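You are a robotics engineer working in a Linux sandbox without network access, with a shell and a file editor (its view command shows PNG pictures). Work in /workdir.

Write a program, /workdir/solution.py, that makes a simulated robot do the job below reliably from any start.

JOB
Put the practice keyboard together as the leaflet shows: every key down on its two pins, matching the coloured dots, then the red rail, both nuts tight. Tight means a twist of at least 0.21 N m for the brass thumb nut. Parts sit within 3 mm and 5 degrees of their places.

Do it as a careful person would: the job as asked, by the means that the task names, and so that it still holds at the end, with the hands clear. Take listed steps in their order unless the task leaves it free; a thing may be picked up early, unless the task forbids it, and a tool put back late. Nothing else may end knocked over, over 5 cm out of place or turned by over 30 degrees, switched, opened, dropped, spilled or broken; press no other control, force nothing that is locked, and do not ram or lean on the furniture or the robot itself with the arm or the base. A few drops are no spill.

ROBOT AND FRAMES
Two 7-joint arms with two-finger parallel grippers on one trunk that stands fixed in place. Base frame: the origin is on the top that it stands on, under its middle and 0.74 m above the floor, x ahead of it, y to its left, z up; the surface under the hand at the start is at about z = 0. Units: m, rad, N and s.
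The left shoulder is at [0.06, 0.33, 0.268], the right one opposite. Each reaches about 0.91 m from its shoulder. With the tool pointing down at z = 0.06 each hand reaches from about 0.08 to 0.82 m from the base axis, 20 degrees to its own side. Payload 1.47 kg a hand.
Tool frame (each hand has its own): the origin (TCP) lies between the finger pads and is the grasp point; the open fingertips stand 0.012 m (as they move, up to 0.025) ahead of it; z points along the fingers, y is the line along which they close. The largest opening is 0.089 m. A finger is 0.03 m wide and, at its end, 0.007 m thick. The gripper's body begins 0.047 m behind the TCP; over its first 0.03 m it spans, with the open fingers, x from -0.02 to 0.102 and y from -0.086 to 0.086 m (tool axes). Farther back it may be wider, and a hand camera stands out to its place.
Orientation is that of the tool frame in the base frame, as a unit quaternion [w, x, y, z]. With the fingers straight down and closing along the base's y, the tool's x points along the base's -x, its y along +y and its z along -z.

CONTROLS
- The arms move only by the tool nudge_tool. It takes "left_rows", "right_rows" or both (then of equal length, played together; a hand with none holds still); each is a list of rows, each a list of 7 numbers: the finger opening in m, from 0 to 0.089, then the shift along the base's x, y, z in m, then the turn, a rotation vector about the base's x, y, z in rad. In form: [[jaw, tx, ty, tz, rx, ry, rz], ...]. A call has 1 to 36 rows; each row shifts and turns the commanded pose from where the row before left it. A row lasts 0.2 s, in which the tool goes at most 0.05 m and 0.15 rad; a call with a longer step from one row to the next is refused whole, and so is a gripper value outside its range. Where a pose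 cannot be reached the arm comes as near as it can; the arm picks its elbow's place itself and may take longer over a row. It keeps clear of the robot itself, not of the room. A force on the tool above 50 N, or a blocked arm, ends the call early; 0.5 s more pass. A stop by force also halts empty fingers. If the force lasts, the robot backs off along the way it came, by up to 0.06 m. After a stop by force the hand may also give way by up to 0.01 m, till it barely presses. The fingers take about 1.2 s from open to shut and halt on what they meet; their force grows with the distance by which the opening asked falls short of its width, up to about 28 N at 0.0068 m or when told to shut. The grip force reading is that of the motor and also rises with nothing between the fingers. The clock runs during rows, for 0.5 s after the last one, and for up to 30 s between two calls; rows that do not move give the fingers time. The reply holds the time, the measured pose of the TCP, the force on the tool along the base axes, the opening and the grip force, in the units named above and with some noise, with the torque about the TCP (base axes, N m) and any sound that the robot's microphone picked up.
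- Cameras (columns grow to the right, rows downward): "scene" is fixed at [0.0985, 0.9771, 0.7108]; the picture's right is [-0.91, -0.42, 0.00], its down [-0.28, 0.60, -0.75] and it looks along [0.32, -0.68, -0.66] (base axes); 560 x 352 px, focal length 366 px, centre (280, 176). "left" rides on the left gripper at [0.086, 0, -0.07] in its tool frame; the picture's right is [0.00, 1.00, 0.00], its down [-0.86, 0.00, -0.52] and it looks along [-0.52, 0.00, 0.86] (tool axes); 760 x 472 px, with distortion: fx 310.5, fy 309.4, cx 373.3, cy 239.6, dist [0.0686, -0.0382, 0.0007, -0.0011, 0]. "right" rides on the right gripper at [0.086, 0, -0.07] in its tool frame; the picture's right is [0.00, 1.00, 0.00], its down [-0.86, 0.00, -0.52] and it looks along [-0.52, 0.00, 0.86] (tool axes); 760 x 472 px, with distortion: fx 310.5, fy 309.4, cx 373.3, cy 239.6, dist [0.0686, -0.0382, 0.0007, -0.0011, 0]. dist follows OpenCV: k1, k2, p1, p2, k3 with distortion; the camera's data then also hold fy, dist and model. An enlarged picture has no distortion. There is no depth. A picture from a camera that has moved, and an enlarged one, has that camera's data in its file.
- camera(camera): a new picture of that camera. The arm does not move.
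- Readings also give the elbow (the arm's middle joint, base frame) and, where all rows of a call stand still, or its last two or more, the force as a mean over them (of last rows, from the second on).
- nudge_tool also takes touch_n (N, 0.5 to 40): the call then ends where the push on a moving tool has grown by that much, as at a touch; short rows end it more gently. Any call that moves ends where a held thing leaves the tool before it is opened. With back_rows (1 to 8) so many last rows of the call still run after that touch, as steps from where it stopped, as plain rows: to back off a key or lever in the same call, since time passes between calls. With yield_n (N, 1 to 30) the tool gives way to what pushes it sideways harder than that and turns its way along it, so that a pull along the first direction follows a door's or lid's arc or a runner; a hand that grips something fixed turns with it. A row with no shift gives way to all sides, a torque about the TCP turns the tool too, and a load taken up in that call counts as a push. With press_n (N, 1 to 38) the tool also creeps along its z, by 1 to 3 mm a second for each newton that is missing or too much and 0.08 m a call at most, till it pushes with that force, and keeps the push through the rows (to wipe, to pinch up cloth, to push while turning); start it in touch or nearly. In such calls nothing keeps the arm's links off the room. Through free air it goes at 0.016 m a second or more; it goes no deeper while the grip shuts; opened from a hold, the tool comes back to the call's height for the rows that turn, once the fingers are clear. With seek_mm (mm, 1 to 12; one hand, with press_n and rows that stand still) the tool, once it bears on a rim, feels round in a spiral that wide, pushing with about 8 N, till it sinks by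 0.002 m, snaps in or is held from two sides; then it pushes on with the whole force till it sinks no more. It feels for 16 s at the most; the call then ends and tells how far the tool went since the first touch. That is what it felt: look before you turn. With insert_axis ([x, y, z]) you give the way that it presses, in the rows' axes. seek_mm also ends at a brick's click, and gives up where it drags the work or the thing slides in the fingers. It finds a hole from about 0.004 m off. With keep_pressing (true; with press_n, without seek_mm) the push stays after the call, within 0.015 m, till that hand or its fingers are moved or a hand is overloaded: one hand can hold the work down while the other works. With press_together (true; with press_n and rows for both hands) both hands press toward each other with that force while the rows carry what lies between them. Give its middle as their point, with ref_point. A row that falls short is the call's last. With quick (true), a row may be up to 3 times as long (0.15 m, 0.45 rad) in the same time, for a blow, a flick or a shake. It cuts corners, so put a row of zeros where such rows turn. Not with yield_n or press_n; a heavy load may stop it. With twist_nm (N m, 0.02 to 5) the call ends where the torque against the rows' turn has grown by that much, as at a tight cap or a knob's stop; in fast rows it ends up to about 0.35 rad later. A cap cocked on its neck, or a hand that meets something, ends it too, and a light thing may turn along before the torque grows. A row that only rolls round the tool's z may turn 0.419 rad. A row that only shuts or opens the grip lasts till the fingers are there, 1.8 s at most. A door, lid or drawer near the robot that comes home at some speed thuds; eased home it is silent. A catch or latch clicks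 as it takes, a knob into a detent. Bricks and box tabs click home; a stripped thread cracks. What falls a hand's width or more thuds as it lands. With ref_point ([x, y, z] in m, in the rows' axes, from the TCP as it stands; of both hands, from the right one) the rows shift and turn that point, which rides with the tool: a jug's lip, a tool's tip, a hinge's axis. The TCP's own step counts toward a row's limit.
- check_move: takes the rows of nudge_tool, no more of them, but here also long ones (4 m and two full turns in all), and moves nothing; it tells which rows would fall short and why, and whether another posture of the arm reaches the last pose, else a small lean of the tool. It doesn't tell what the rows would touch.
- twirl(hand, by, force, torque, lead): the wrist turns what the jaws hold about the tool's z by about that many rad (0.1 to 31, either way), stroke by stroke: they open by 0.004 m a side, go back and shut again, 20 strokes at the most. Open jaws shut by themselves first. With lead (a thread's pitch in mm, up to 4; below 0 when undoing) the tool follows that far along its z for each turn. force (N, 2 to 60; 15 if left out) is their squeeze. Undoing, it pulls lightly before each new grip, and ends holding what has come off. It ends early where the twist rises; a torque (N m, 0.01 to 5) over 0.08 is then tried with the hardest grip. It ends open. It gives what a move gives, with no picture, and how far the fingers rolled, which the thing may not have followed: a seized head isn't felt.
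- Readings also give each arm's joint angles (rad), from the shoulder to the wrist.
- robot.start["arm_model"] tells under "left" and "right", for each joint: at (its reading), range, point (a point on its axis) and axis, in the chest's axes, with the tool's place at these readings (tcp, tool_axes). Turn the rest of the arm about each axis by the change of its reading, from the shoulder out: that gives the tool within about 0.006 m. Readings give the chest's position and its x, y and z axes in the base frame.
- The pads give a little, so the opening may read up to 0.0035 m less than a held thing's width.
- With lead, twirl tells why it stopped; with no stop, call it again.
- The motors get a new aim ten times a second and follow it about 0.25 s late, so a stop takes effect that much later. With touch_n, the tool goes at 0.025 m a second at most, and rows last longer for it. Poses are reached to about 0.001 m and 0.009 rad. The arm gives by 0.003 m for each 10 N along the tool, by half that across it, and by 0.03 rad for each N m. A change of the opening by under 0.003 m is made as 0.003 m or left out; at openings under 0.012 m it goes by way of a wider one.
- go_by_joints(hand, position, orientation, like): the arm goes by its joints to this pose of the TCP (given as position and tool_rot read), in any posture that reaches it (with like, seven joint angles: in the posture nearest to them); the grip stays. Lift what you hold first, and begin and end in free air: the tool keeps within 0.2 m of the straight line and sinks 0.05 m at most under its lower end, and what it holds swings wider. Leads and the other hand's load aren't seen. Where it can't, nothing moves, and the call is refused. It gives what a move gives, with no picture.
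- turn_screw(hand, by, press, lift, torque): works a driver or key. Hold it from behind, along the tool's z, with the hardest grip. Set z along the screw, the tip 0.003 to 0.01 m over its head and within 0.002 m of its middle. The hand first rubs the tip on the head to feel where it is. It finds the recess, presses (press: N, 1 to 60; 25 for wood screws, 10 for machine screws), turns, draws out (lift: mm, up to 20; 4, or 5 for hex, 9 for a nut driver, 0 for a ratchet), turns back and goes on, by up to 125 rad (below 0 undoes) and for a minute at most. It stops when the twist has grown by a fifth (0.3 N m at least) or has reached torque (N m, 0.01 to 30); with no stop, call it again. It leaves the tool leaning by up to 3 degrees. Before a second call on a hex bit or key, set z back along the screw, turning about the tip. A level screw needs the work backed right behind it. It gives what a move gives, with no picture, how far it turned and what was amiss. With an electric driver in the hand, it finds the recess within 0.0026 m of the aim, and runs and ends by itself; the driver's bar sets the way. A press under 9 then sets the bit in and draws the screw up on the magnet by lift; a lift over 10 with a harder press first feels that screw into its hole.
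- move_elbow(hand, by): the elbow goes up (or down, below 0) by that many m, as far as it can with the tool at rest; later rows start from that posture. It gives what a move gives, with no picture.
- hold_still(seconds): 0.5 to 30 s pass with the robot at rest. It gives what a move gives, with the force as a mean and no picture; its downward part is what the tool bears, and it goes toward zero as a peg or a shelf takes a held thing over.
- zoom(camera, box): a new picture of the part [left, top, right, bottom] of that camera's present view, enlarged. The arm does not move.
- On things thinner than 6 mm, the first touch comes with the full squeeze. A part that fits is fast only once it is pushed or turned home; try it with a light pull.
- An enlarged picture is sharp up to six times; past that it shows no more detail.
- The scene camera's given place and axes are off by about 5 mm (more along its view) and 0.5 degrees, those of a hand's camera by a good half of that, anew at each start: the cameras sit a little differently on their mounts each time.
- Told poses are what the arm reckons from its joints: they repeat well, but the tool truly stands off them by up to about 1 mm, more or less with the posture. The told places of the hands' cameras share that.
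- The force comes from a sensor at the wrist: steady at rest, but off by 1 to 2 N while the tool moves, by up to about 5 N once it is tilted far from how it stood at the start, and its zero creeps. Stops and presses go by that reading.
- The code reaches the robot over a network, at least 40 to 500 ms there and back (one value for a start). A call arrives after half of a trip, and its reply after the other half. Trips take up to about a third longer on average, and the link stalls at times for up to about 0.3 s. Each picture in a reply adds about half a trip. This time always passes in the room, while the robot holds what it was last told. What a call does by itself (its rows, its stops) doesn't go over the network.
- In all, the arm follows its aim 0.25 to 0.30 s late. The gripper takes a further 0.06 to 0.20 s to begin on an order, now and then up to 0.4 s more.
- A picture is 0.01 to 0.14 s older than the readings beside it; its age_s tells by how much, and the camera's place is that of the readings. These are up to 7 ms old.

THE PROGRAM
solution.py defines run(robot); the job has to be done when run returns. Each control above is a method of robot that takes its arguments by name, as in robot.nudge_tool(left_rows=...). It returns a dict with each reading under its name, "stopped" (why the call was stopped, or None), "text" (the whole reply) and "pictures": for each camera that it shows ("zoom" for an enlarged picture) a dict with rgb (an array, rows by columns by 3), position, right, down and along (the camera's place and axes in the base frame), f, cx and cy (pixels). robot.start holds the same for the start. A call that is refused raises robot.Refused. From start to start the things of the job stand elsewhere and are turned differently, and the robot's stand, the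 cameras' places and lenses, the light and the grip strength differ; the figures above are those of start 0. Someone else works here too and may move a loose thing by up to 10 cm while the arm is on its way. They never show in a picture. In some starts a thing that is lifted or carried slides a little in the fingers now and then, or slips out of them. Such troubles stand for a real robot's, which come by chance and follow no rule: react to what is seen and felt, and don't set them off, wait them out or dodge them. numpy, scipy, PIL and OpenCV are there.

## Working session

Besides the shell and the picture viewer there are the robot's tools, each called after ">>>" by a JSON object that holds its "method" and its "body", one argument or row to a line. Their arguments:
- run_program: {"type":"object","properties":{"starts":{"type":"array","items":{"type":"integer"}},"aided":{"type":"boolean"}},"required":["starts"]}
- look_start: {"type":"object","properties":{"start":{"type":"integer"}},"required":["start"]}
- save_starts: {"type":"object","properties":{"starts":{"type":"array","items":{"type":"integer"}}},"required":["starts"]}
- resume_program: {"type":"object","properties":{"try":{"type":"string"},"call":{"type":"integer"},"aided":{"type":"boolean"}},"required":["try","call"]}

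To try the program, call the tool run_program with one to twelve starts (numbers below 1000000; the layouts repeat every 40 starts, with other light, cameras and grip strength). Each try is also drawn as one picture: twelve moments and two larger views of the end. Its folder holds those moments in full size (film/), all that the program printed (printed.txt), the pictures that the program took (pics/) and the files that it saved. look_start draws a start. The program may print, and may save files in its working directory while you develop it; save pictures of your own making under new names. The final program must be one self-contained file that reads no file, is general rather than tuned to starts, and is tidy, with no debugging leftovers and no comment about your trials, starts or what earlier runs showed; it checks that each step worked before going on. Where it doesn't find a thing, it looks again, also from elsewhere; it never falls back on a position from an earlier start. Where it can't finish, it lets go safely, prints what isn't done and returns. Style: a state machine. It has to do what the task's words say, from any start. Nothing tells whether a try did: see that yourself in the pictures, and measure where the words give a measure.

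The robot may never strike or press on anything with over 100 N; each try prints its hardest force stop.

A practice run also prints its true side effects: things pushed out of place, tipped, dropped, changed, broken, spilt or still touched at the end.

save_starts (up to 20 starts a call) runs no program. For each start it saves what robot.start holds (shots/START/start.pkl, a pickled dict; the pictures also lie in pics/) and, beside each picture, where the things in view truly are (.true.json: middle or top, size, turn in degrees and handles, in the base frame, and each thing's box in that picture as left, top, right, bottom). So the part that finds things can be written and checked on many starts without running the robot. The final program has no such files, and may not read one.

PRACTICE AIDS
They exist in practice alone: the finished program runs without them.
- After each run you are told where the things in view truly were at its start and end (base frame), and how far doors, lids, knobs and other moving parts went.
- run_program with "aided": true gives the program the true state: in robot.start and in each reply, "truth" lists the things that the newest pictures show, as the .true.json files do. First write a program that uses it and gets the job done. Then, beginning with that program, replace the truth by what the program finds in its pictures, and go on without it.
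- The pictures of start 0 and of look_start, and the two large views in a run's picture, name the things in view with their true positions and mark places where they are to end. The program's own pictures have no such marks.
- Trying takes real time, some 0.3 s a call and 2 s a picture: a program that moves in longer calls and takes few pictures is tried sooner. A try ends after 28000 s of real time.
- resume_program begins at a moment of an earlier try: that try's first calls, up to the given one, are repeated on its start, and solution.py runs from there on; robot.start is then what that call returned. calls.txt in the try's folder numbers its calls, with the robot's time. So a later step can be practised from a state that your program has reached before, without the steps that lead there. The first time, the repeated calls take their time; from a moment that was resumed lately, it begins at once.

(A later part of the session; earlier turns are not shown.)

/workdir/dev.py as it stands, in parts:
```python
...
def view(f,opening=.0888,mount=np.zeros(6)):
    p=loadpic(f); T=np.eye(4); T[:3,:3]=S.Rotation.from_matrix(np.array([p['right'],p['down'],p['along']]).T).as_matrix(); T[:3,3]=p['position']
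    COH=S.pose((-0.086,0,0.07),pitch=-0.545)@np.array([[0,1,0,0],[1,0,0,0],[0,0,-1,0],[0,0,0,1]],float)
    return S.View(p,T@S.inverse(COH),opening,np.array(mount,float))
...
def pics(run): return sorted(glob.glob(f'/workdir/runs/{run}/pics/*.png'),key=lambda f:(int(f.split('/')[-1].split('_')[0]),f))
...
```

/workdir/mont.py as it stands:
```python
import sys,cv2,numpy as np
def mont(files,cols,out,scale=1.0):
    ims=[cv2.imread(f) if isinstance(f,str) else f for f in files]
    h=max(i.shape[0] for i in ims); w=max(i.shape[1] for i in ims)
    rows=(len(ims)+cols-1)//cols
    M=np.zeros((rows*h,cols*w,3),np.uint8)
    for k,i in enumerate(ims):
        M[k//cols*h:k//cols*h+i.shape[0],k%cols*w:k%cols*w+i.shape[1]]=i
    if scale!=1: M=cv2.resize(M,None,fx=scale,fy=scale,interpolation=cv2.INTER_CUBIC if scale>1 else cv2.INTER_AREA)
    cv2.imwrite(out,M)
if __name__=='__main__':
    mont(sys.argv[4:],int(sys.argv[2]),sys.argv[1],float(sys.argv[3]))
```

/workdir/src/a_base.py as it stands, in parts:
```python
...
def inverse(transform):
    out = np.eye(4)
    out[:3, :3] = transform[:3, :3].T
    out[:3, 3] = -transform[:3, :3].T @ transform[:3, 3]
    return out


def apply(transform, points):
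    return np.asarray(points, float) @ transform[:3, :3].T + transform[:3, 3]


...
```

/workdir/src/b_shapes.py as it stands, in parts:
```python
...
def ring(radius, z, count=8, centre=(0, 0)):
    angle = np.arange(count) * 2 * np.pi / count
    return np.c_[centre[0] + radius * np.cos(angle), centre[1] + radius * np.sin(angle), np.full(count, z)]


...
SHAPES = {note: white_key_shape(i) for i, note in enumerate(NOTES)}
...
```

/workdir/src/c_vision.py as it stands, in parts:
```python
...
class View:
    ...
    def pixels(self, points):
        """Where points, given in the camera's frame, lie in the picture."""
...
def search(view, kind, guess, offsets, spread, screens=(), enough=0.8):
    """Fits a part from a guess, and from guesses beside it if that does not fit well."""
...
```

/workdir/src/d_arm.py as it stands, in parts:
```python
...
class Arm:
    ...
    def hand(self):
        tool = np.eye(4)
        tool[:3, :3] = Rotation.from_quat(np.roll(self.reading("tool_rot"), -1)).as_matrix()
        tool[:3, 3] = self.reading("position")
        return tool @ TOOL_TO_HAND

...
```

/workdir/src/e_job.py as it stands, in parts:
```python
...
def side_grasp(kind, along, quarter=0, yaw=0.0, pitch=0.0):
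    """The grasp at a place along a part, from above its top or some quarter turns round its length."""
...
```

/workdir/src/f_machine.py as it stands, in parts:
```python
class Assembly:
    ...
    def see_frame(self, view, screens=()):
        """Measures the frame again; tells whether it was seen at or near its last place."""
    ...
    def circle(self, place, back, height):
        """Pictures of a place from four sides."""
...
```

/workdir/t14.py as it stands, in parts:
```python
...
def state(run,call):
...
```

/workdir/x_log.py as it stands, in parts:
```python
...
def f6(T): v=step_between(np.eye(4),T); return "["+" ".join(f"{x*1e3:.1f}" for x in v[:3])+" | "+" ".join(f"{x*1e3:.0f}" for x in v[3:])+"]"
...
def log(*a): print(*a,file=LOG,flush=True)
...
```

```bash
cd /workdir; grep -v '~ check' runs/047_start132/log.txt | grep -E 'mount|fit frame|short|^    off' | cut -c1-150 | head -70; python3 - <<'E'
from dev import *
from mont import mont
P=pics('047_start132')
# log numbering p<n> is 1-based over this list
mont([cv2.imread(P[i]) for i in (90,92,96,97,98,99)],2,'v/a.png',1)
E
```

```text
    mount [ 3.44  0.07 -2.63 -3.18 -3.14 -3.99] [369.0 -105.6 0.9 | -0 -0 43] 0.7844690966719493 7
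    mount [-1.73  1.36 -1.94 -1.36 10.7   1.41] [368.6 -104.4 1.8 | 1 -2 42] 0.7791948983658828 7
    p39 fit frame [-0.2 -0.4 -0.1 | 0 -0 -2] sh 0.82 e 0.77 n 290 col 0.01
    F [ 0.3  0.3 -0.7] [-0.09 -0.07  0.06] w 0.013 held [0.1 -0.9 0.7 | 0 6 5] short -0.0 RELEASE
    p42 fit frame [-0.2 -0.3 0.1 | 0 -0 -2] sh 0.83 e 0.79 n 334 col 0.94
    off [0.54 0.2 ] -0.2 0.1 CHOOSE
    p45 fit frame [-0.4 -0.2 -0.5 | -0 -0 -0] sh 0.82 e 0.79 n 270 col 0.00
    F [-0.4  0.1 -0.5] [-0.03 -0.09  0.01] w 0.013 held [-0.9 -1.3 -1.3 | 0 -27 3] short 7.6 CARRY
    p48 fit frame [-0.3 -0.1 -0.1 | -0 -0 1] sh 0.78 e 0.77 n 279 col 0.01
    F [-0.6  0.8 -0.1] [-0.03 -0.05 -0.01] w 0.013 held [-0.5 -0.9 -2.2 | 0 -31 1] short 0.2 RELEASE
    p51 fit frame [-0.2 -0.4 -0.1 | 0 -0 -3] sh 0.84 e 0.81 n 308 col 0.94
    off [0.97 0.04] -0.8 -0.6 CHOOSE
    p54 fit frame [-0.1 -0.4 0.0 | 0 -0 -2] sh 0.80 e 0.72 n 240 col 0.00
    F [-0.4  0.4 -1.2] [-0.05 -0.08  0.  ] w 0.013 held [0.3 -0.7 1.3 | 0 -1 3] short 0.1 RELEASE
    p57 fit frame [-0.1 -0.4 -0.0 | 0 0 -3] sh 0.85 e 0.81 n 266 col 0.94
    off [0.35 0.11] -0.3 0.3 CHOOSE
    p60 fit frame [-0.2 -0.3 -0.1 | 0 -0 -2] sh 0.80 e 0.70 n 220 col 0.01
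    F [ 0.1  0.5 -1.1] [-0.03 -0.01 -0.03] w 0.0119 held [0.4 -1.0 -0.8 | 0 -13 3] short -0.5 RELEASE
    p63 fit frame [-0.0 -0.5 -0.0 | 0 0 -3] sh 0.84 e 0.84 n 244 col 0.94
    off [0.43 0.36] -1.5 -0.0 CHOOSE
    p66 fit frame [-0.1 -0.3 0.0 | 0 -0 -1] sh 0.78 e 0.68 n 196 col 0.00
    F [ 0.   0.8 -1.6] [-0.11 -0.02 -0.01] w 0.0119 held [0.4 -0.7 0.3 | 0 -1 5] short 1.1 RELEASE
    p69 fit frame [-0.1 -0.7 -0.2 | 0 -0 -4] sh 0.70 e 0.66 n 218 col 0.94
    off [0.65 0.05] -0.7 -0.3 CHOOSE
    p72 fit frame [-0.0 -0.3 0.2 | 0 0 -1] sh 0.71 e 0.60 n 173 col 0.00
    F [-0.6  0.4 -1.2] [-0.04 -0.1  -0.01] w 0.0119 held [0.2 -0.6 1.0 | -0 -4 3] short -0.2 RELEASE
    p75 fit frame [-0.0 0.1 -0.1 | -0 -0 1] sh 0.67 e 0.66 n 189 col 0.94
    off [0.51 0.41] -1.1 1.5 CHOOSE
    p78 fit frame [-0.2 -0.1 -0.2 | 0 -0 -1] sh 0.62 e 0.57 n 150 col 0.00
    F [-0.7  0.3 -0.2] [-0.05 -0.12  0.01] w 0.0119 held [-0.1 -1.3 -0.1 | 0 -1 5] short -0.9 RELEASE
    p81 fit frame [0.0 0.2 0.1 | -0 0 1] sh 0.64 e 0.57 n 165 col 0.94
    off [0.19 0.05] -0.4 -0.3 CHOOSE
    p84 fit frame [-0.3 -0.5 -0.2 | -0 -0 -4] sh 0.65 e 0.50 n 102 col 0.00
    F [-0.6  0.3 -0.6] [ 0.01 -0.11 -0.04] w 0.022 held [0.0 -1.2 -0.8 | 0 -7 2] short -0.3 RELEASE
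    p87 fit frame [0.0 0.0 0.0 | -0 0 0] sh 0.63 e 0.46 n 161 col 0.94
    off [0.71 0.29] -1.4 0.5 CHOOSE
    p90 fit frame [0.1 0.2 0.2 | -0 0 1] sh 0.66 e 0.58 n 124 col 0.01
    F [-0.3  1.1 -1.2] [-0.15 -0.06 -0.02] w 0.0115 held [-0.1 -0.9 0.0 | -0 3 5] short 22.4 CARRY
    p93 fit frame [-0.1 0.2 -0.1 | 0 -0 1] sh 0.69 e 0.64 n 115 col 0.00
    F [-0.2  0.6 -1.7] [-0.07 -0.04 -0.01] w 0.0115 held [-1.0 -1.0 -2.8 | -0 1 4] short 23.4 CARRY
    p96 fit frame [-0.0 0.2 -0.0 | -0 0 1] sh 0.60 e 0.45 n 138 col 0.00
      ! 406 nudge_tool  ['left hand out of reach, approached as far as the arm can: row 9 (row 9: joint 1 at its end (1 is at the shoulder); short by 
      ! 408 nudge_tool  ['left hand out of reach, approached as far as the arm can: row 1 (row 1: joint 1 at its end (1 is at the shoulder); short by 
    p169 fit frame [-0.0 -0.1 -0.0 | 0 0 -1] sh 0.65 e 0.51 n 134 col 0.02
    F [-0.5  0.9 -0.8] [-0.12 -0.07 -0.01] w 0.0115 held [0.7 -0.8 1.5 | -0 91 4] short 30.1 CARRY
    p172 fit frame [0.0 0.0 -0.0 | 0 -0 0] sh 0.67 e 0.66 n 112 col 0.00
    F [-0.6  0.7 -1.1] [-0.08 -0.09 -0.03] w 0.0115 held [4.5 -0.3 1.1 | -0 165 2] short 23.7 SHIFT
    p178 fit frame [-0.0 -0.1 -0.1 | 0 -0 -1] sh 0.58 e 0.41 n 134 col 0.01
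    F [-0.8  0.8 -0.9] [-0.1  -0.13 -0.02] w 0.0115 held [-0.4 -0.9 1.3 | -0 20 3] short 26.5 CARRY
    p181 fit frame [0.0 -0.1 0.0 | 0 -0 -1] sh 0.58 e 0.41 n 135 col 0.01
    F [-0.8  0.5 -0.8] [-0.05 -0.12  0.  ] w 0.0115 held [-0.5 -0.5 5.1 | -0 125 2] short 32.2 CARRY
    p184 fit frame [-0.1 -0.1 -0.2 | 0 -0 0] sh 0.68 e 0.66 n 115 col 0.00
    F [-1.   0.9 -0.8] [-0.1  -0.14 -0.03] w 0.0115 held [-1.8 -0.7 11.9 | -0 262 5] short 34.9 CARRY
    p187 fit frame [0.0 0.1 0.1 | -0 0 0] sh 0.61 e 0.45 n 111 col 0.00
    F [-0.9  1.1 -1.1] [-0.11 -0.15 -0.06] w 0.0115 held [-0.6 -0.8 17.3 | -0 399 4] short 32.7 CARRY
    p190 fit frame [0.0 -0.2 0.0 | 0 0 -1] sh 0.55 e 0.40 n 101 col 0.00
    F [-0.9  0.8 -0.8] [-0.05 -0.15 -0.06] w 0.0115 held [-4.4 -1.0 19.6 | 0 488 6] short 21.4 SHIFT
    p196 fit frame [-0.0 0.2 -0.0 | 0 -0 2] sh 0.60 e 0.61 n 117 col 0.00
    F [-0.8  0.8 -1.2] [-0.09 -0.12  0.  ] w 0.0115 held [0.2 -0.6 0.4 | -0 14 1] short 25.7 CARRY
    p199 fit frame [0.0 -0.3 0.1 | 0 -0 -2] sh 0.63 e 0.53 n 124 col 0.00
    F [-0.6  0.9 -0.8] [-0.1  -0.08 -0.01] w 0.0115 held [0.7 -0.8 1.7 | -0 87 5] short 28.9 CARRY
    p202 fit frame [0.0 -0.1 0.0 | 0 -0 -1] sh 0.60 e 0.44 n 129 col 0.00
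    F [-0.5  1.3 -0.9] [-0.15 -0.08 -0.04] w 0.0115 held [-0.3 -0.5 4.7 | -0 195 2] short 30.3 CARRY
    p205 fit frame [-0.1 0.3 -0.1 | -0 0 2] sh 0.64 e 0.64 n 110 col 0.00
    F [-0.4  0.9 -0.6] [-0.11 -0.05 -0.04] w 0.0115 held [0.5 -0.5 6.2 | 0 313 8] short 28.8 CARRY
```

View /workdir/v/a.png

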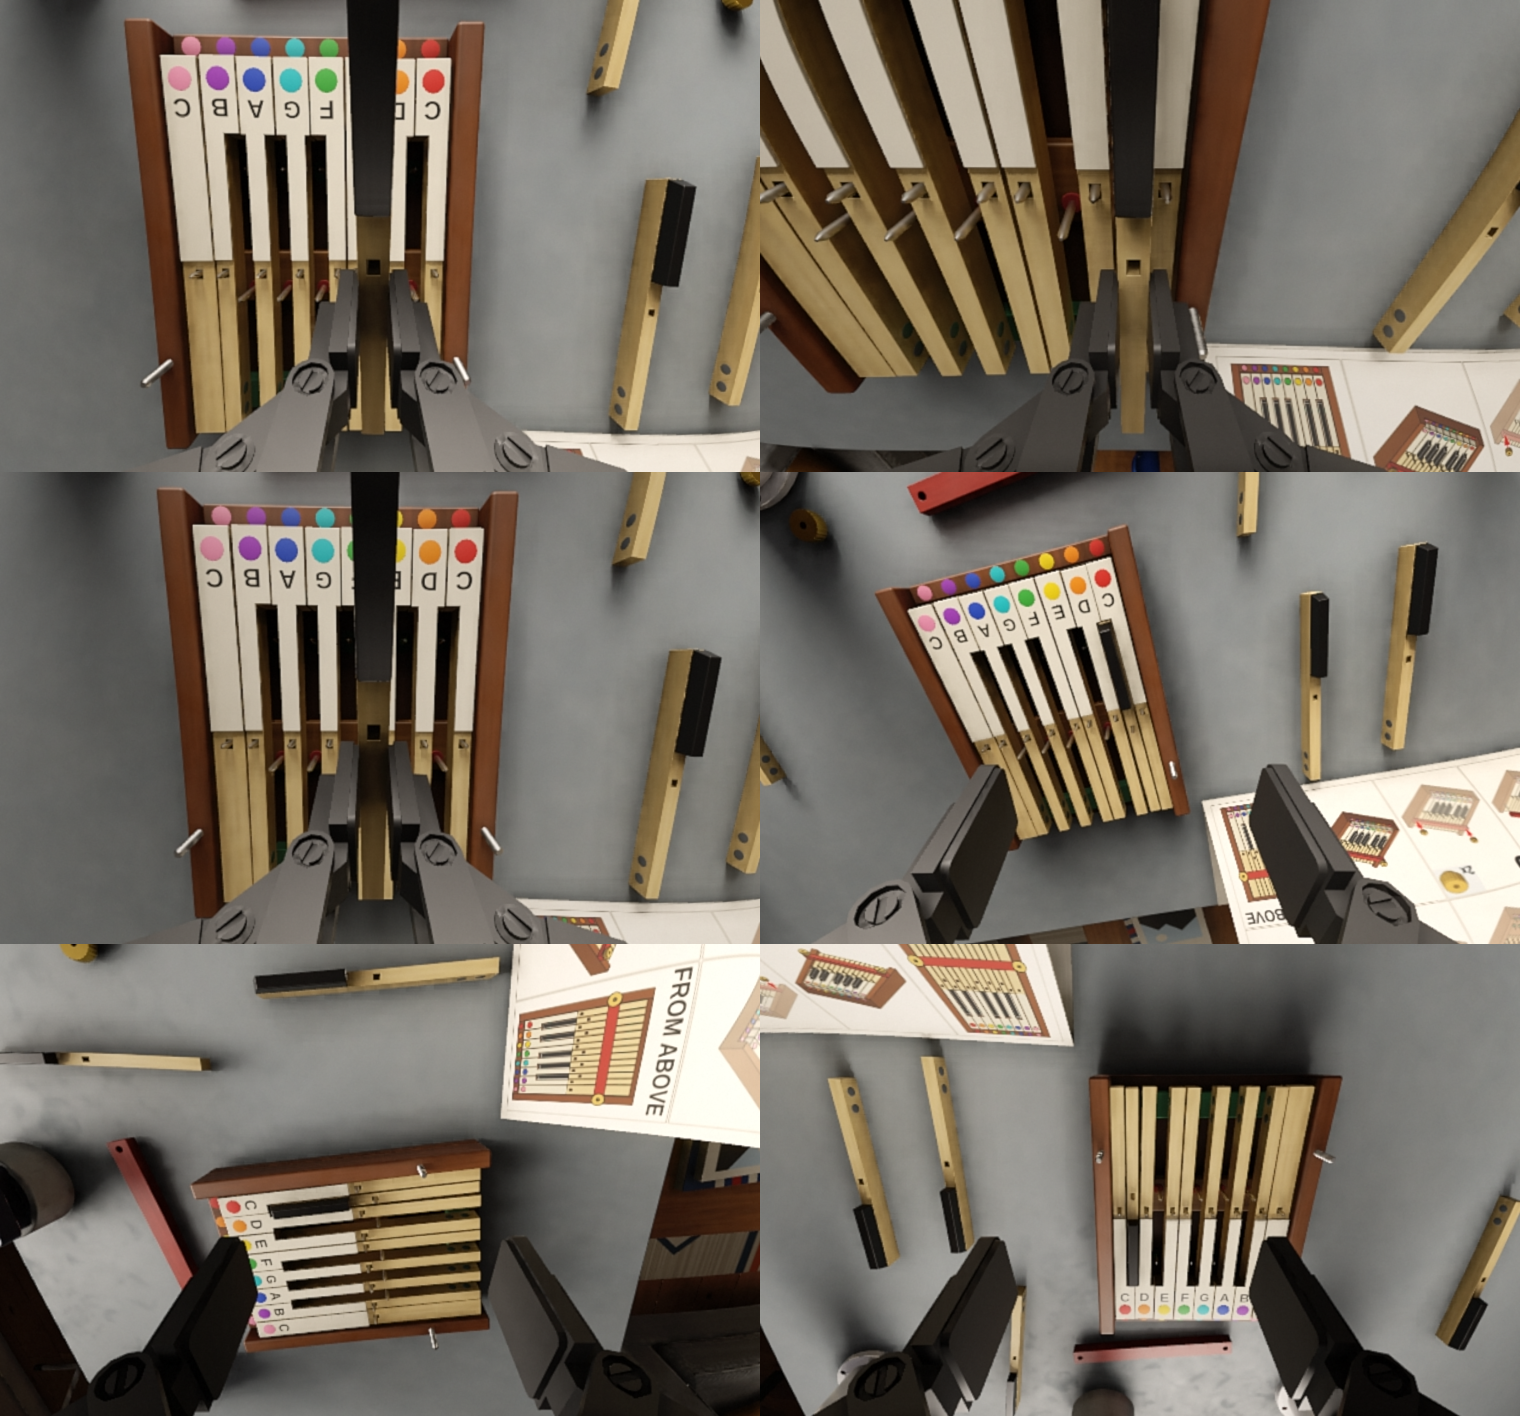

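```bash
cd /workdir; python3 - <<'E'
import glob,re,collections
tot=collections.Counter()
for f in sorted(glob.glob('runs/04[467]_*/log.txt')):
    L=open(f).read().split('\n'); cur=None; out=[]
    for l in L:
        m=re.match(r'lower call (\d+) t \S+ (.*?) (left|right)',l)
        if m: cur=m.groups(); row=''
        m=re.search(r'nudge_tool stopped in row (\d+).*?: (.{12})',l)
        if m and cur: row=m.group(1)+('L' if 'held' in m.group(2) else '')
        m=re.search(r'held (\[.*\]) short (\S+) (\w+)',l)
        if m and cur:
            tot[cur[1].split()[0]]+=1
            if m.group(3) not in('RELEASE','TIGHTEN'): out.append(f"{cur[1].replace('white key ','').replace('black key ','b')}{cur[2][0]}@{cur[0]} r{row} {m.group(2)}"); tot['bad '+cur[1].split()[0]]+=1
            cur=None
    if out: print(f.split('/')[1],'; '.join(out)[:330])
print(tot)
E
```

```text
044_start105 b1r@273 r4 23.1
044_start108 b3r@337 r8 6.3; b5r@387 r8 7.2
044_start110 b3r@331 r4 22.4
044_start72 Gl@166 r4 23.7; red raill@391 r7 29.1; red raill@400 r7 27.8; red raill@409 r24 27.6
044_start74 Ar@207 r9 3.2; b4r@351 r4 21.4
044_start75 Al@311 r4 21.7; top Cl@390 r 3.3; b2l@447 r3 27.3
044_start77 top Cl@257 r6 8.9
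044_start78 red raill@442 r7 19.8; red raill@451 r8 18.9; red raill@460 r8 18.3; red raill@469 r8 18.8; red raill@478 r8 18.2
044_start79 red raill@366 r33 24.4
044_start80 top Cl@258 r 10.8
046_start123 Ar@197 r4 22.5
046_start124 b2l@557 r3 23.4
046_start125 Fr@145 r5 24.6; Fr@161 r23 21.7; Fr@177 r25 20.4; Fr@193 r24 38.9; Fr@209 r36 3.6; Fr@242 r4 36.6
046_start131 b2l@324 r3 26.3; b5r@443 r 5.3; b5r@451 r3 27.8
046_start149 b3l@366 r5 19.7
047_start132 Dl@132 r8 7.6; b1r@303 r4 22.4; b1r@311 r15 23.4; b1r@578 r23 30.1; b1r@586 r23 23.7; b1r@615 r3 26.5; b1r@623 r24 32.2; b1r@631 r24 34.9; b1r@639 r24 32.7; b1r@647 r24 21.4; b1r@670 r4 25.7; b1r@678 r23 28.9; b1r@686 r23 30.3; b1r@694 r24 28.8
047_start135 red raill@470 r36 22.9; red raill@478 r8 23.0; red raill@487 r8 23.1; red raill@505 r8 23.3; red raill@543 r26 25.7; red raill@551 r31 24.1
047_start140 b4l@327 r7 9.5
Counter({'white': 295, 'black': 195, 'thumb': 68, 'red': 49, 'bad black': 25, 'bad red': 15, 'bad white': 14})
```

```bash
cd /workdir; grep -v '~ check' runs/047_start135/log.txt | grep -vE '^(locate|release|inspect)|joints|dots' | awk '/^lower/{f=1} f' | grep -B6 -A3 -E 'short [0-9.]+ (CARRY|SHIFT|RECOVER)' | cut -c1-170 | head -90
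```

```text
    p133 fit frame [-0.0 0.0 -0.1 | 0 -0 0] sh 0.93 e 0.92 n 100 col 0.94
    F [ 0.2  0.2 -0.6] [-0.03  0.01 -0.01] w 0.022 held [0.0 0.5 -0.1 | -0 -6 0]  LOWER
lower call 470 t 885.6 red rail left elbow z 0.5591 [ 0.8 -0.3 -0.6  2.6  0.3  0.8 -1.5]
    p134 search rail [-0.1 -0.6 -0.1 | -0 0 0] sh 0.90 e 1.00 n 82 col 0.52
      ! 473 nudge_tool stopped in row 36 (left hand): the force on the tool changed by as much as was asked [] [0.53 0.12 0.11]
    p135 search rail [0.0 0.2 -0.0 | -0 -29 0] sh 0.95 e 1.00 n 80 col 0.50
    F [ 0.3 -0.1 -0.6] [ 0.02  0.01 -0.01] w 0.022 held [-0.0 0.1 -0.2 | -0 -35 0] short 22.9 CARRY
carry call 475 t 899.4 red rail left elbow z 0.54 [ 0.9  0.3 -0.5  2.   0.2  0.9 -1.3]
    p136 search rail [-0.1 -0.1 0.0 | -0 -10 0] sh 0.86 e 1.00 n 78 col 0.52
    p136 fit frame [-0.0 0.0 -0.1 | -0 -0 0] sh 0.95 e 0.96 n 104 col 0.94
    F [ 0.2  0.6 -0.1] [-0.05  0.01 -0.01] w 0.022 held [-0.2 0.0 -0.2 | -0 -45 0]  LOWER
lower call 478 t 902.2 red rail left elbow z 0.5559 [ 0.8 -0.4 -0.6  2.6  0.2  0.8 -1.5]
    p137 search rail [-0.1 0.2 -0.1 | -0 9 0] sh 0.97 e 1.00 n 80 col 0.52
      ! 482 nudge_tool stopped in row 8 (left hand): the force on the tool changed by as much as was asked [] [0.53 0.12 0.11]
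    p138 search rail [0.2 0.4 -0.1 | -0 12 -0] sh 0.98 e 0.83 n 82 col 0.53
    F [-0.1  0.3 -0.6] [-0.06 -0.05  0.01] w 0.022 held [-0.1 0.6 -0.3 | -0 -24 0] short 23.0 CARRY
carry call 484 t 918.0 red rail left elbow z 0.5411 [ 0.9  0.3 -0.5  2.   0.2  0.9 -1.3]
    p139 search rail [0.1 -0.3 -0.0 | -0 -3 0] sh 0.98 e 1.00 n 81 col 0.52
    p139 fit frame [-0.0 -0.0 0.0 | 0 0 -0] sh 0.93 e 1.00 n 98 col 0.94
    F [ 0.4  0.3 -0.2] [-0.02  0.02 -0.03] w 0.022 held [0.0 0.3 -0.3 | -0 -27 0]  LOWER
lower call 487 t 920.6 red rail left elbow z 0.5589 [ 0.9 -0.3 -0.6  2.6  0.3  0.8 -1.5]
    p140 search rail [-0.2 0.2 -0.0 | -0 6 0] sh 1.00 e 1.00 n 80 col 0.52
      ! 491 nudge_tool stopped in row 8 (left hand): the force on the tool changed by as much as was asked [] [0.53 0.12 0.11]
    p141 search rail [-0.5 -0.3 -0.0 | -0 20 -0] sh 0.91 e 0.67 n 87 col 0.52
    F [ 0.5 -0.1 -0.5] [ 0.01  0.05 -0.01] w 0.022 held [-0.6 0.2 -0.4 | -0 -2 0] short 23.1 CARRY
carry call 493 t 934.9 red rail left elbow z 0.5401 [ 1.   0.3 -0.6  2.   0.2  0.9 -1.3]
    p142 search rail [0.3 0.1 -0.0 | -0 -1 0] sh 1.00 e 1.00 n 83 col 0.52
    p142 fit frame [-0.0 0.0 -0.0 | 0 -0 0] sh 0.93 e 0.92 n 104 col 0.94
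--
    p145 fit frame [0.0 -0.0 0.0 | 0 0 -0] sh 0.92 e 0.92 n 104 col 0.94
    F [ 0.3  0.  -0.2] [ 0.    0.01 -0.02] w 0.022 held [-0.1 -0.1 1.4 | -0 -30 0]  LOWER
lower call 505 t 955.1 red rail left elbow z 0.5531 [ 0.9 -0.4 -0.7  2.6  0.2  0.8 -1.5]
    p146 search rail [0.2 0.3 -0.1 | -0 3 0] sh 1.00 e 1.00 n 79 col 0.51
      ! 509 nudge_tool stopped in row 8 (left hand): the force on the tool changed by as much as was asked [] [0.53 0.12 0.11]
    p147 search rail [-0.2 -0.2 -0.1 | -0 5 -0] sh 0.99 e 1.00 n 79 col 0.53
    F [ 0.3 -0.2 -0.1] [0.05 0.01 0.  ] w 0.022 held [-0.2 0.1 1.2 | -0 -22 0] short 23.3 SHIFT
shift call 511 t 971.1 red rail left elbow z 0.5402 [ 1.   0.3 -0.6  2.   0.3  0.9 -1.4]
      ! 514 nudge_tool stopped in row 12 (left hand): the held thing left the tool ['heard: thud'] [ 0.36 -0.04  0.15]
recover call 514 t 975.5 red rail left elbow z 0.5518 [ 1.1  0.1 -0.2  2.1  0.   0.9 -2.3]
--
    p154 fit frame [-0.0 0.0 0.0 | 0 0 0] sh 0.91 e 0.86 n 97 col 0.92
    F [0.5 0.  0. ] [ 0.04  0.04 -0.03] w 0.022 held [-0.7 0.3 -0.3 | 0 48 0]  LOWER
lower call 543 t 1041.0 red rail left elbow z 0.561 [ 0.9 -0.3 -0.5  2.6  0.3  0.8 -1.5]
    p155 search rail [-0.5 -0.5 -0.3 | -0 0 0] sh 0.95 e 1.00 n 84 col 0.65
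      ! 546 nudge_tool stopped in row 26 (left hand): the force on the tool changed by as much as was asked [] [0.53 0.1  0.11]
    p156 search rail [0.8 0.5 -0.2 | -0 -26 0] sh 0.98 e 1.00 n 82 col 0.64
    F [ 0.2 -0.1 -0.6] [0.03 0.02 0.  ] w 0.022 held [-0.5 0.2 -0.8 | 0 22 0] short 25.7 CARRY
carry call 548 t 1050.8 red rail left elbow z 0.537 [ 0.9  0.3 -0.5  1.9  0.1  1.  -1.2]
    p157 search rail [0.2 0.1 -0.2 | -0 -2 0] sh 0.95 e 1.00 n 81 col 0.64
    p157 fit frame [-0.0 -0.0 -0.0 | 0 -0 -0] sh 0.93 e 0.95 n 97 col 0.92
    F [ 0.4  0.3 -0.5] [-0.04  0.   -0.03] w 0.022 held [-0.2 0.3 -1.0 | 0 20 0]  LOWER
lower call 551 t 1053.5 red rail left elbow z 0.561 [ 0.8 -0.3 -0.5  2.6  0.3  0.8 -1.5]
    p158 search rail [-0.1 -0.2 -0.2 | -0 -3 0] sh 0.88 e 1.00 n 82 col 0.64
      ! 554 nudge_tool stopped in row 31 (left hand): the force on the tool changed by as much as was asked [] [0.53 0.1  0.11]
    p159 search rail [0.4 -0.1 -0.1 | -0 -28 0] sh 0.87 e 1.00 n 82 col 0.63
    F [ 0.  -0.1 -0.2] [ 0.02 -0.03  0.01] w 0.022 held [0.1 0.0 -1.2 | 0 -11 0] short 24.1 CARRY
carry call 556 t 1066.0 red rail left elbow z 0.5369 [ 0.9  0.3 -0.5  2.   0.2  0.9 -1.3]
    p160 search rail [-0.0 0.6 -0.0 | -0 1 0] sh 0.96 e 1.00 n 80 col 0.63
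    p160 fit frame [-0.0 -0.0 -0.0 | 0 -0 -0] sh 0.90 e 0.92 n 104 col 0.94
```

```bash
cd /workdir; grep -v '~ check' runs/047_start135/log.txt | grep -E 'mount|plan rail|red rail.*call|^lower.*rail|short .* RELEASE' | tail -8 | cut -c1-170; grep mount runs/047_start135/log.txt; grep -A8 -E '^(carry call 556|lower call 559)' runs/047_start135/log.txt | cut -c1-170 | tail -12; python3 - <<'E'
from dev import *
from mont import mont
P=pics('047_start135')
mont([cv2.imread(P[i]) for i in (133,134,135,138)],2,'v/a.png',1)
E
```

```text
lower call 543 t 1041.0 red rail left elbow z 0.561 [ 0.9 -0.3 -0.5  2.6  0.3  0.8 -1.5]
lower call 551 t 1053.5 red rail left elbow z 0.561 [ 0.8 -0.3 -0.5  2.6  0.3  0.8 -1.5]
lower call 559 t 1068.8 red rail left elbow z 0.5562 [ 0.8 -0.4 -0.6  2.6  0.3  0.8 -1.5]
    F [-1.2 -3.2  0.2] [-0.13  0.1  -0.12] w 0.022 held [-0.2 0.3 -1.4 | 0 -16 0] short -0.5 RELEASE
      ! 673 nudge_tool stopped in row 8 (left hand): the torque grew by the amount asked [] [0.53 0.24 0.1 ]
      ! 677 nudge_tool stopped in row 2 (left hand): the torque grew by the amount asked [] [0.53 0.24 0.1 ]
      ! 770 nudge_tool stopped in row 20 (right hand): the torque grew by the amount asked [] [0.53 0.03 0.1 ]
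      ! 774 nudge_tool stopped in row 5 (right hand): the torque grew by the amount asked [] [0.53 0.03 0.1 ]
    mount [-1.63  0.64 -1.14  1.76  1.24 -4.27] [446.0 132.2 1.2 | -1 1 -21] 0.815506958250497 7
    mount [ 1.85 -0.79  0.04  0.83  0.19 -0.01] [445.9 133.9 1.5 | 0 1 -24] 0.8635454181672669 7
      ! 673 nudge_tool stopped in row 8 (left hand): the torque grew by the amount asked [] [0.53 0.24 0.1 ]
      ! 677 nudge_tool stopped in row 2 (left hand): the torque grew by the amount asked [] [0.53 0.24 0.1 ]
      ! 770 nudge_tool stopped in row 20 (right hand): the torque grew by the amount asked [] [0.53 0.03 0.1 ]
      ! 774 nudge_tool stopped in row 5 (right hand): the torque grew by the amount asked [] [0.53 0.03 0.1 ]
    p160 search dots [-0.3 0.2 -0.1 | 0 -0 0] sh 0.90 e 0.92 n 104 col 0.94
    p160 fit frame [-0.0 -0.0 -0.0 | 0 -0 -0] sh 0.90 e 0.92 n 104 col 0.94
    F [ 0.   0.  -0.1] [ 0.04 -0.03  0.  ] w 0.022 held [0.0 0.6 -1.3 | 0 -10 0]  LOWER
lower call 559 t 1068.8 red rail left elbow z 0.5562 [ 0.8 -0.4 -0.6  2.6  0.3  0.8 -1.5]
    p161 search rail [0.1 -0.2 -0.1 | -0 3 0] sh 0.95 e 1.00 n 82 col 0.64
    p162 search rail [-0.4 -0.1 -0.1 | -0 -9 -0] sh 0.94 e 1.00 n 80 col 0.62
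    F [-1.2 -3.2  0.2] [-0.13  0.1  -0.12] w 0.022 held [-0.2 0.3 -1.4 | 0 -16 0] short -0.5 RELEASE
release call 564 t 1082.5 red rail left elbow z 0.5221 [ 0.9  0.4 -0.5  2.   0.3  0.8 -1.3]
inspect call 566 t 1086.2 red rail left elbow z 0.5312 [ 1.   0.3 -0.6  2.   0.2  0.9 -1.3]
    p163 search dots [0.3 -0.2 0.1 | 0 0 -2] sh 0.90 e 0.92 n 104 col 0.94
    p163 fit frame [-0.0 -0.2 0.0 | 0 0 -1] sh 0.90 e 0.92 n 107 col 0.94
    p163 fit rail [0.4 -0.2 0.2 | 1 -4 -0] sh 0.85 e 0.56 n 124 col 0.49
```

View /workdir/v/a.png

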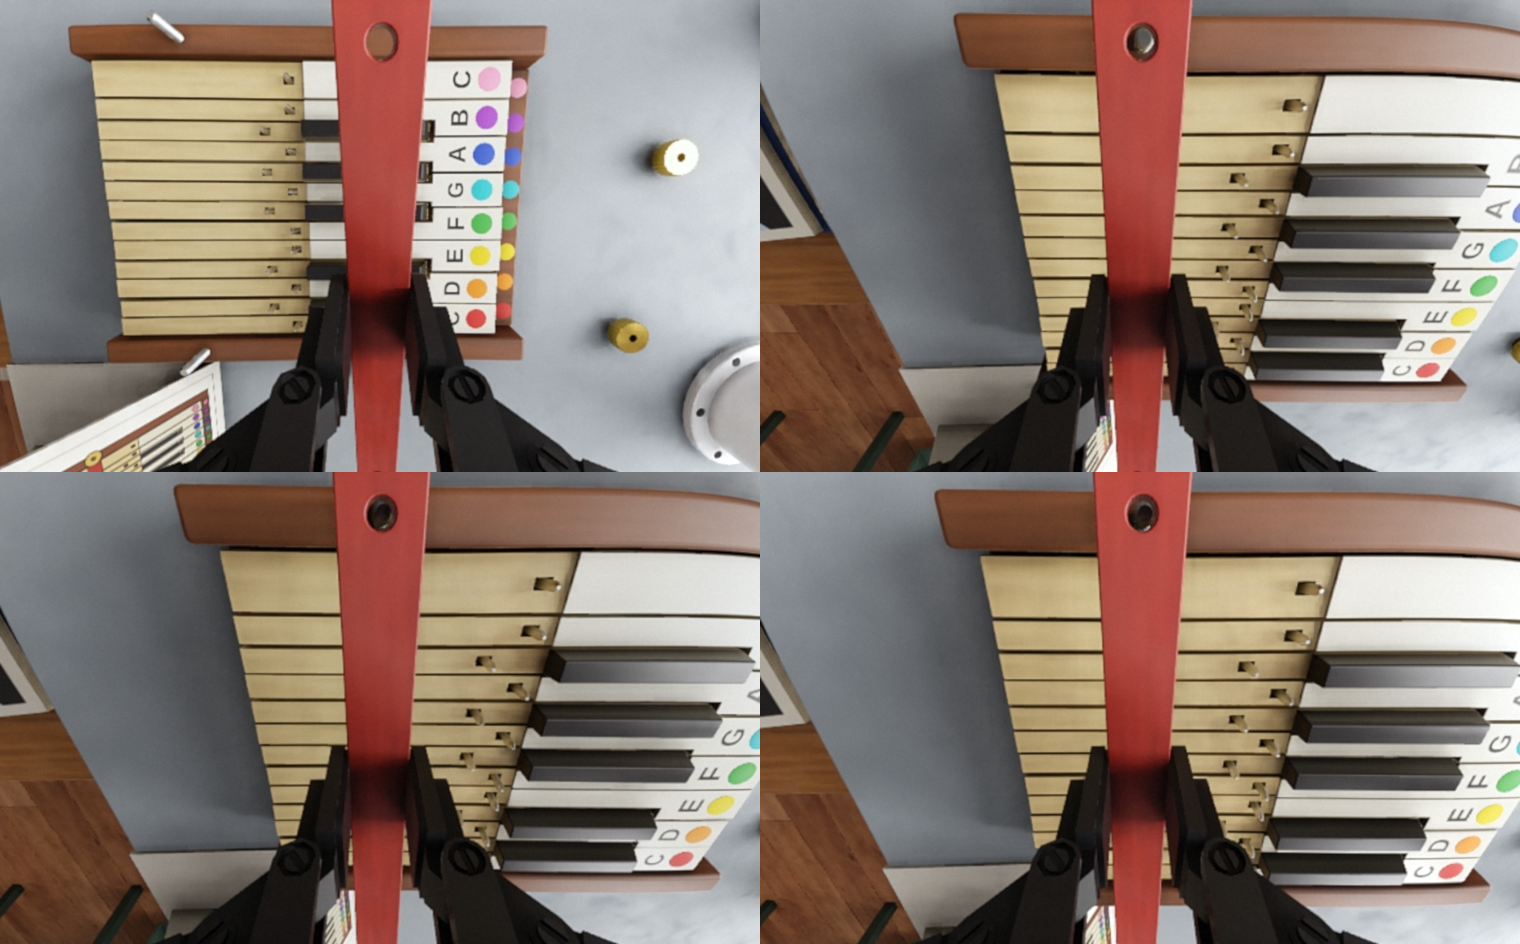

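```bash
cd /workdir; cat > t53.py <<'E'
from t14 import *
from mont import mont
import sys
run=sys.argv[1]; call=int(sys.argv[2]); idx=[int(x) for x in sys.argv[3:]]
A,H=state(run,call); P=pics(run); ims=[]
for i in idx:
    v=view(P[i],.022,H['mount'][P[i].split('_')[-1][:-4]])
    rail=[(S.SHAPES['rail'],v.hand@S.inverse(S.side_grasp('rail',-.015).hand))]
    A.see_frame(v,rail); print(f6(A.frame))
    for y in(-S.STUD_Y,S.STUD_Y):
        pts=np.vstack([S.ring(3,z,24,(S.STUD_X,y)) for z in(57,81.5)])*1e-3
        px=v.pixels(S.apply(S.inverse(v.camera)@A.frame,pts)); c=px.mean(0).astype(int); k=8;R=24
        raw=cv2.copyMakeBorder(cv2.imread(P[i]),60,60,60,60,0)
        im=cv2.resize(raw[c[1]-R+60:c[1]+R+60,c[0]-R+60:c[0]+R+60],None,fx=k,fy=k,interpolation=cv2.INTER_CUBIC)
        for u,w in px: cv2.circle(im,(int((u-c[0]+R+.5)*k),int((w-c[1]+R+.5)*k)),1,(255,0,255),-1)
        ims.append(im)
mont(ims,4,'v/a.png',1)
E
ls runs/047_start135/state*; python3 t53.py 047_start135 $(ls runs/047_start135/state*.z | sed 's/.*state//;s/.z//' | sort -n | awk '$1<470' | tail -1) 133 136 139 160
```

```text
runs/047_start135/state100.z
runs/047_start135/state108.z
runs/047_start135/state133.z
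runs/047_start135/state144.z
runs/047_start135/state156.z
runs/047_start135/state179.z
runs/047_start135/state201.z
runs/047_start135/state227.z
runs/047_start135/state253.z
runs/047_start135/state272.z
runs/047_start135/state295.z
runs/047_start135/state307.z
runs/047_start135/state313.z
runs/047_start135/state335.z
runs/047_start135/state365.z
runs/047_start135/state387.z
runs/047_start135/state409.z
runs/047_start135/state430.z
runs/047_start135/state456.z
runs/047_start135/state517.z
runs/047_start135/state529.z
runs/047_start135/state569.z
runs/047_start135/state68.z
runs/047_start135/state681.z
runs/047_start135/state778.z
runs/047_start135/state89.z
[446.02 133.27 1.00 | -0.8 0.3 -18.2]
[445.97 133.59 0.80 | -0.8 0.2 -16.2]
[445.97 133.47 0.83 | -0.8 0.2 -16.7]
[445.77 133.65 0.67 | -0.7 0.1 -15.9]
```

View /workdir/v/a.png

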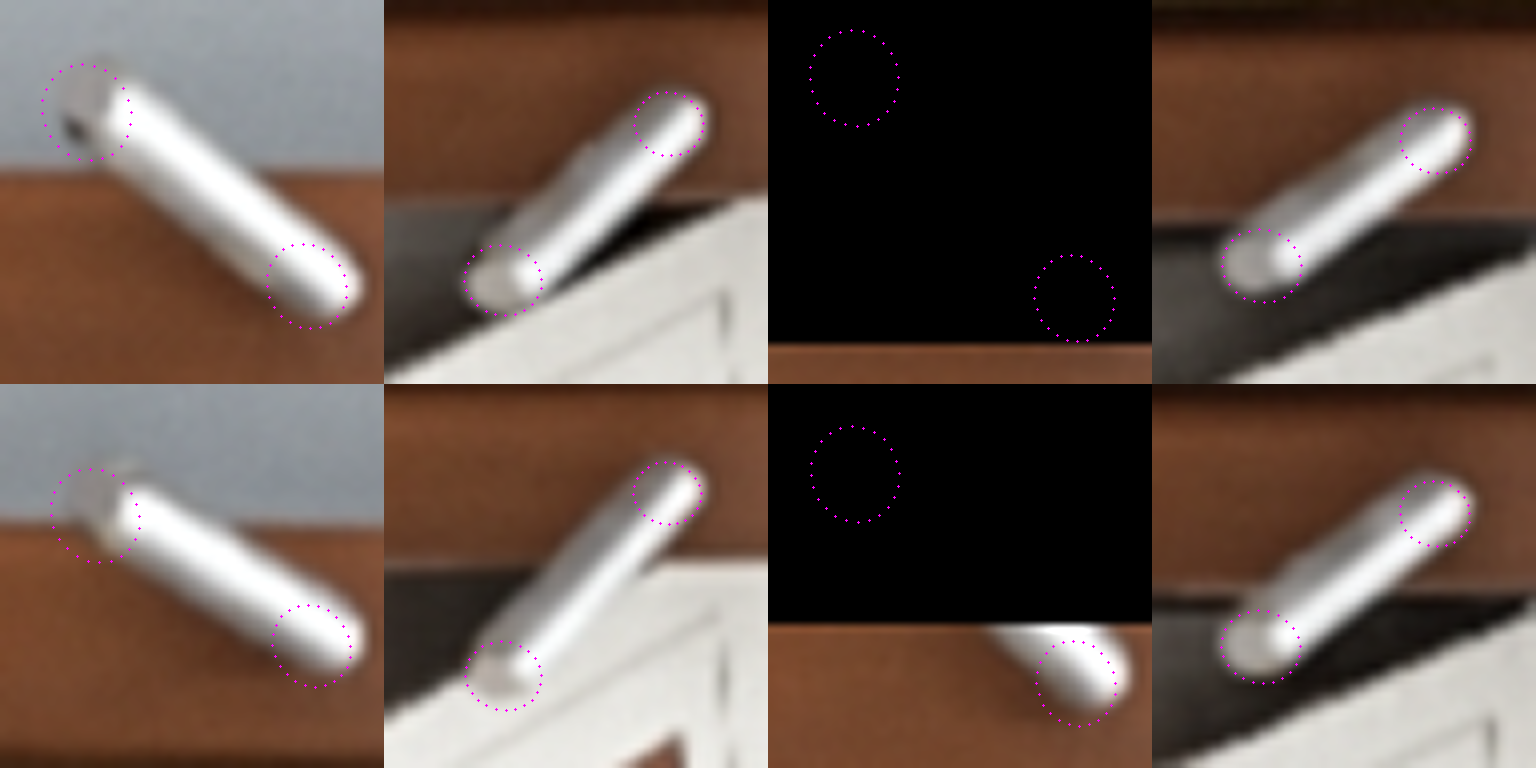

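```bash
cd /workdir; grep -v '~ check' runs/046_start125/log.txt | grep -vE 'dots' | awk '/^grasp call 13[0-9]/{f=1} f' | cut -c1-190 | head -64
```

```text
(no output)
```

```bash
cd /workdir; grep -v '~ check' runs/046_start125/log.txt | grep -vE 'dots' | grep -B12 -A52 '^lower call 145' | cut -c1-190
```

```text
    p46 detect F [442.5 -474.7 0.1 | -0 -0 10] 1.00 145 0.97
    plan F right cost 0.53 open 0.0192 w 0.0122 along 0.038 roll 0 q 0 left 0  [ 481. -474.   37.] [ 1. -0. -0.] 
grasp call 129 t 299.3 white key F right elbow z 0.5531 [-0.1  0.1 -0.3  2.1  0.1  1.3 -3.1]
    p47 fit F [-0.6 0.2 0.1 | -0 -1 -1] sh 0.97 e 0.75 n 92 col 0.68
    F [-0.3 -0.3  0.2] [0.03 0.13 0.02] w 0.012 held [0.0 0.0 0.0 | 0 0 0]  CARRY
carry call 134 t 314.3 white key F right elbow z 0.4711 [-1.5  0.7  1.2  2.3 -1.   0.9 -2.8]
      ! REFUSED go_by_joints it found no way there; nothing moved
      ! REFUSED go_by_joints it found no way there; nothing moved
      ! REFUSED go_by_joints it found no way there; nothing moved
    p48 search F [0.4 0.3 0.3 | -0 -10 -3] sh 1.00 e 1.00 n 71 col 0.59
    p48 fit frame [0.2 -0.0 0.2 | -0 0 -0] sh 0.88 e 0.91 n 224 col 0.01
    F [-0.5 -0.3 -0.7] [ 0.05 -0.03  0.01] w 0.012 held [0.4 0.3 0.3 | -0 -10 -3]  LOWER
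lower call 145 t 334.5 white key F right elbow z 0.5629 [-2.   0.2  2.6  2.5 -0.7  0.6  1.1]
    p49 search F [5.9 0.3 -4.6 | -1 -140 11] sh 0.66 e 1.00 n 70 col 0.43
      ! 148 nudge_tool stopped in row 5 (right hand): the force on the tool changed by as much as was asked [] [ 0.4  -0.12  0.09]
    p50 search F [-1.3 -0.7 1.1 | 0 49 -6] sh 0.72 e 0.75 n 72 col 0.37
    F [-0.3 -0.2 -0.8] [ 0.01 -0.02 -0.01] w 0.012 held [4.9 -0.1 -3.3 | -1 -101 2] short 24.6 CARRY
carry call 150 t 343.2 white key F right elbow z 0.5631 [-1.8  0.2  2.4  2.5 -0.3  0.7  0.8]
      ! REFUSED go_by_joints it found no way there; nothing moved
      ! REFUSED go_by_joints it found no way there; nothing moved
      ! REFUSED go_by_joints it found no way there; nothing moved
    p51 search F [-1.0 0.2 1.4 | -0 29 -7] sh 0.80 e 0.75 n 71 col 0.47
    p51 fit frame [0.4 -0.4 0.4 | 0 -0 -3] sh 0.88 e 0.89 n 255 col 0.01
    F [-0.6 -0.3 -0.7] [ 0.03 -0.04  0.01] w 0.012 held [3.8 0.1 -2.0 | -1 -71 -4]  LOWER
lower call 161 t 356.5 white key F right elbow z 0.559 [-2.   0.3  2.5  2.6 -0.7  0.6  1. ]
    p52 search F [4.1 0.3 -3.1 | -1 -116 14] sh 0.66 e 1.00 n 67 col 0.41
      ! 164 nudge_tool stopped in row 23 (right hand): the force on the tool changed by as much as was asked [] [ 0.4  -0.12  0.09]
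    p53 search F [-0.1 -0.6 1.2 | 0 33 -3] sh 0.75 e 1.00 n 69 col 0.41
    F [-0.5 -0.2 -0.8] [ 0.02 -0.04  0.  ] w 0.012 held [7.8 -0.1 -3.7 | -2 -155 6] short 21.7 CARRY
carry call 166 t 369.0 white key F right elbow z 0.5621 [-1.8  0.2  2.3  2.6 -0.4  0.6  0.9]
      ! REFUSED go_by_joints it found no way there; nothing moved
      ! REFUSED go_by_joints it found no way there; nothing moved
      ! REFUSED go_by_joints it found no way there; nothing moved
    p54 search F [-3.1 0.4 1.4 | -0 106 -7] sh 0.89 e 0.75 n 73 col 0.57
    p54 fit frame [0.1 0.0 0.0 | 0 -0 1] sh 0.83 e 0.81 n 222 col 0.01
    F [-0.4  0.1 -1. ] [ 0.   -0.03 -0.02] w 0.012 held [4.5 0.2 -2.8 | -2 -48 -1]  LOWER
lower call 177 t 382.4 white key F right elbow z 0.563 [-1.8  0.2  2.4  2.5 -0.7  0.6  1.1]
    p55 search F [5.7 0.0 -4.1 | -1 -148 16] sh 0.58 e 1.00 n 69 col 0.43
      ! 180 nudge_tool stopped in row 25 (right hand): the force on the tool changed by as much as was asked [] [ 0.4  -0.12  0.09]
    p56 search F [-0.9 -0.4 1.3 | 0 29 -4] sh 0.69 e 1.00 n 70 col 0.41
    F [ 0.   0.2 -0.7] [-0.02  0.03 -0.01] w 0.012 held [9.2 -0.2 -5.5 | -4 -168 11] short 20.4 CARRY
carry call 182 t 395.0 white key F right elbow z 0.561 [-1.7  0.2  2.3  2.6 -0.5  0.6  0.9]
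      ! REFUSED go_by_joints it found no way there; nothing moved
      ! REFUSED go_by_joints it found no way there; nothing moved
      ! REFUSED go_by_joints it found no way there; nothing moved
    p57 search F [-7.0 0.3 7.9 | -1 202 -11] sh 1.00 e 1.00 n 71 col 0.62
    p57 fit frame [0.3 -0.1 0.2 | 0 0 -0] sh 0.85 e 0.84 n 213 col 0.00
    F [-0.4  0.2 -0.7] [-0.03 -0.03 -0.01] w 0.012 held [1.0 0.0 1.1 | -5 35 -1]  LOWER
lower call 193 t 408.5 white key F right elbow z 0.561 [-1.8  0.3  2.4  2.5 -0.7  0.6  1.1]
    p58 search F [6.0 0.0 -3.8 | -1 -161 8] sh 0.65 e 1.00 n 71 col 0.40
      ! 196 nudge_tool stopped in row 24 (right hand): the force on the tool changed by as much as was asked [] [ 0.4  -0.12  0.09]
    p59 search F [-4.6 0.2 4.4 | -1 171 -9] sh 0.89 e 0.83 n 71 col 0.54
    F [-0.3  0.2 -1. ] [-0.02 -0.02 -0.01] w 0.012 held [1.8 0.2 0.9 | -6 44 -2] short 38.9 CARRY
carry call 198 t 421.5 white key F right elbow z 0.5591 [-1.5  0.2  2.1  2.5 -0.4  0.7  0.8]
      ! REFUSED go_by_joints it found no way there; nothing moved
      ! REFUSED go_by_joints it found no way there; nothing moved
      ! REFUSED go_by_joints it found no way there; nothing moved
    p60 search F [-1.0 -0.3 0.9 | 0 7 1] sh 0.93 e 1.00 n 69 col 0.64
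    p60 fit frame [0.3 -0.2 0.1 | 0 0 -1] sh 0.88 e 0.93 n 255 col 0.00
    F [ 0.1  0.2 -0.9] [-0.03  0.02 -0.01] w 0.012 held [0.8 -0.1 1.9 | -6 52 -0]  LOWER
lower call 209 t 434.9 white key F right elbow z 0.5541 [-1.8  0.4  2.3  2.6 -0.8  0.6  1.1]
    p61 search F [0.2 0.3 0.5 | 0 2 0] sh 0.60 e 0.75 n 70 col 0.53
      ! 212 nudge_tool stopped in row 36 (right hand): the force on the tool changed by as much as was asked [] [ 0.4  -0.12  0.08]
    p62 search F [-0.5 -0.4 0.2 | 0 3 1] sh 0.70 e 0.75 n 71 col 0.46
    F [-0.1  0.5 -0.9] [-0.08  0.01  0.  ] w 0.012 held [0.5 -0.2 2.6 | -6 57 0] short 3.6 SHIFT
```

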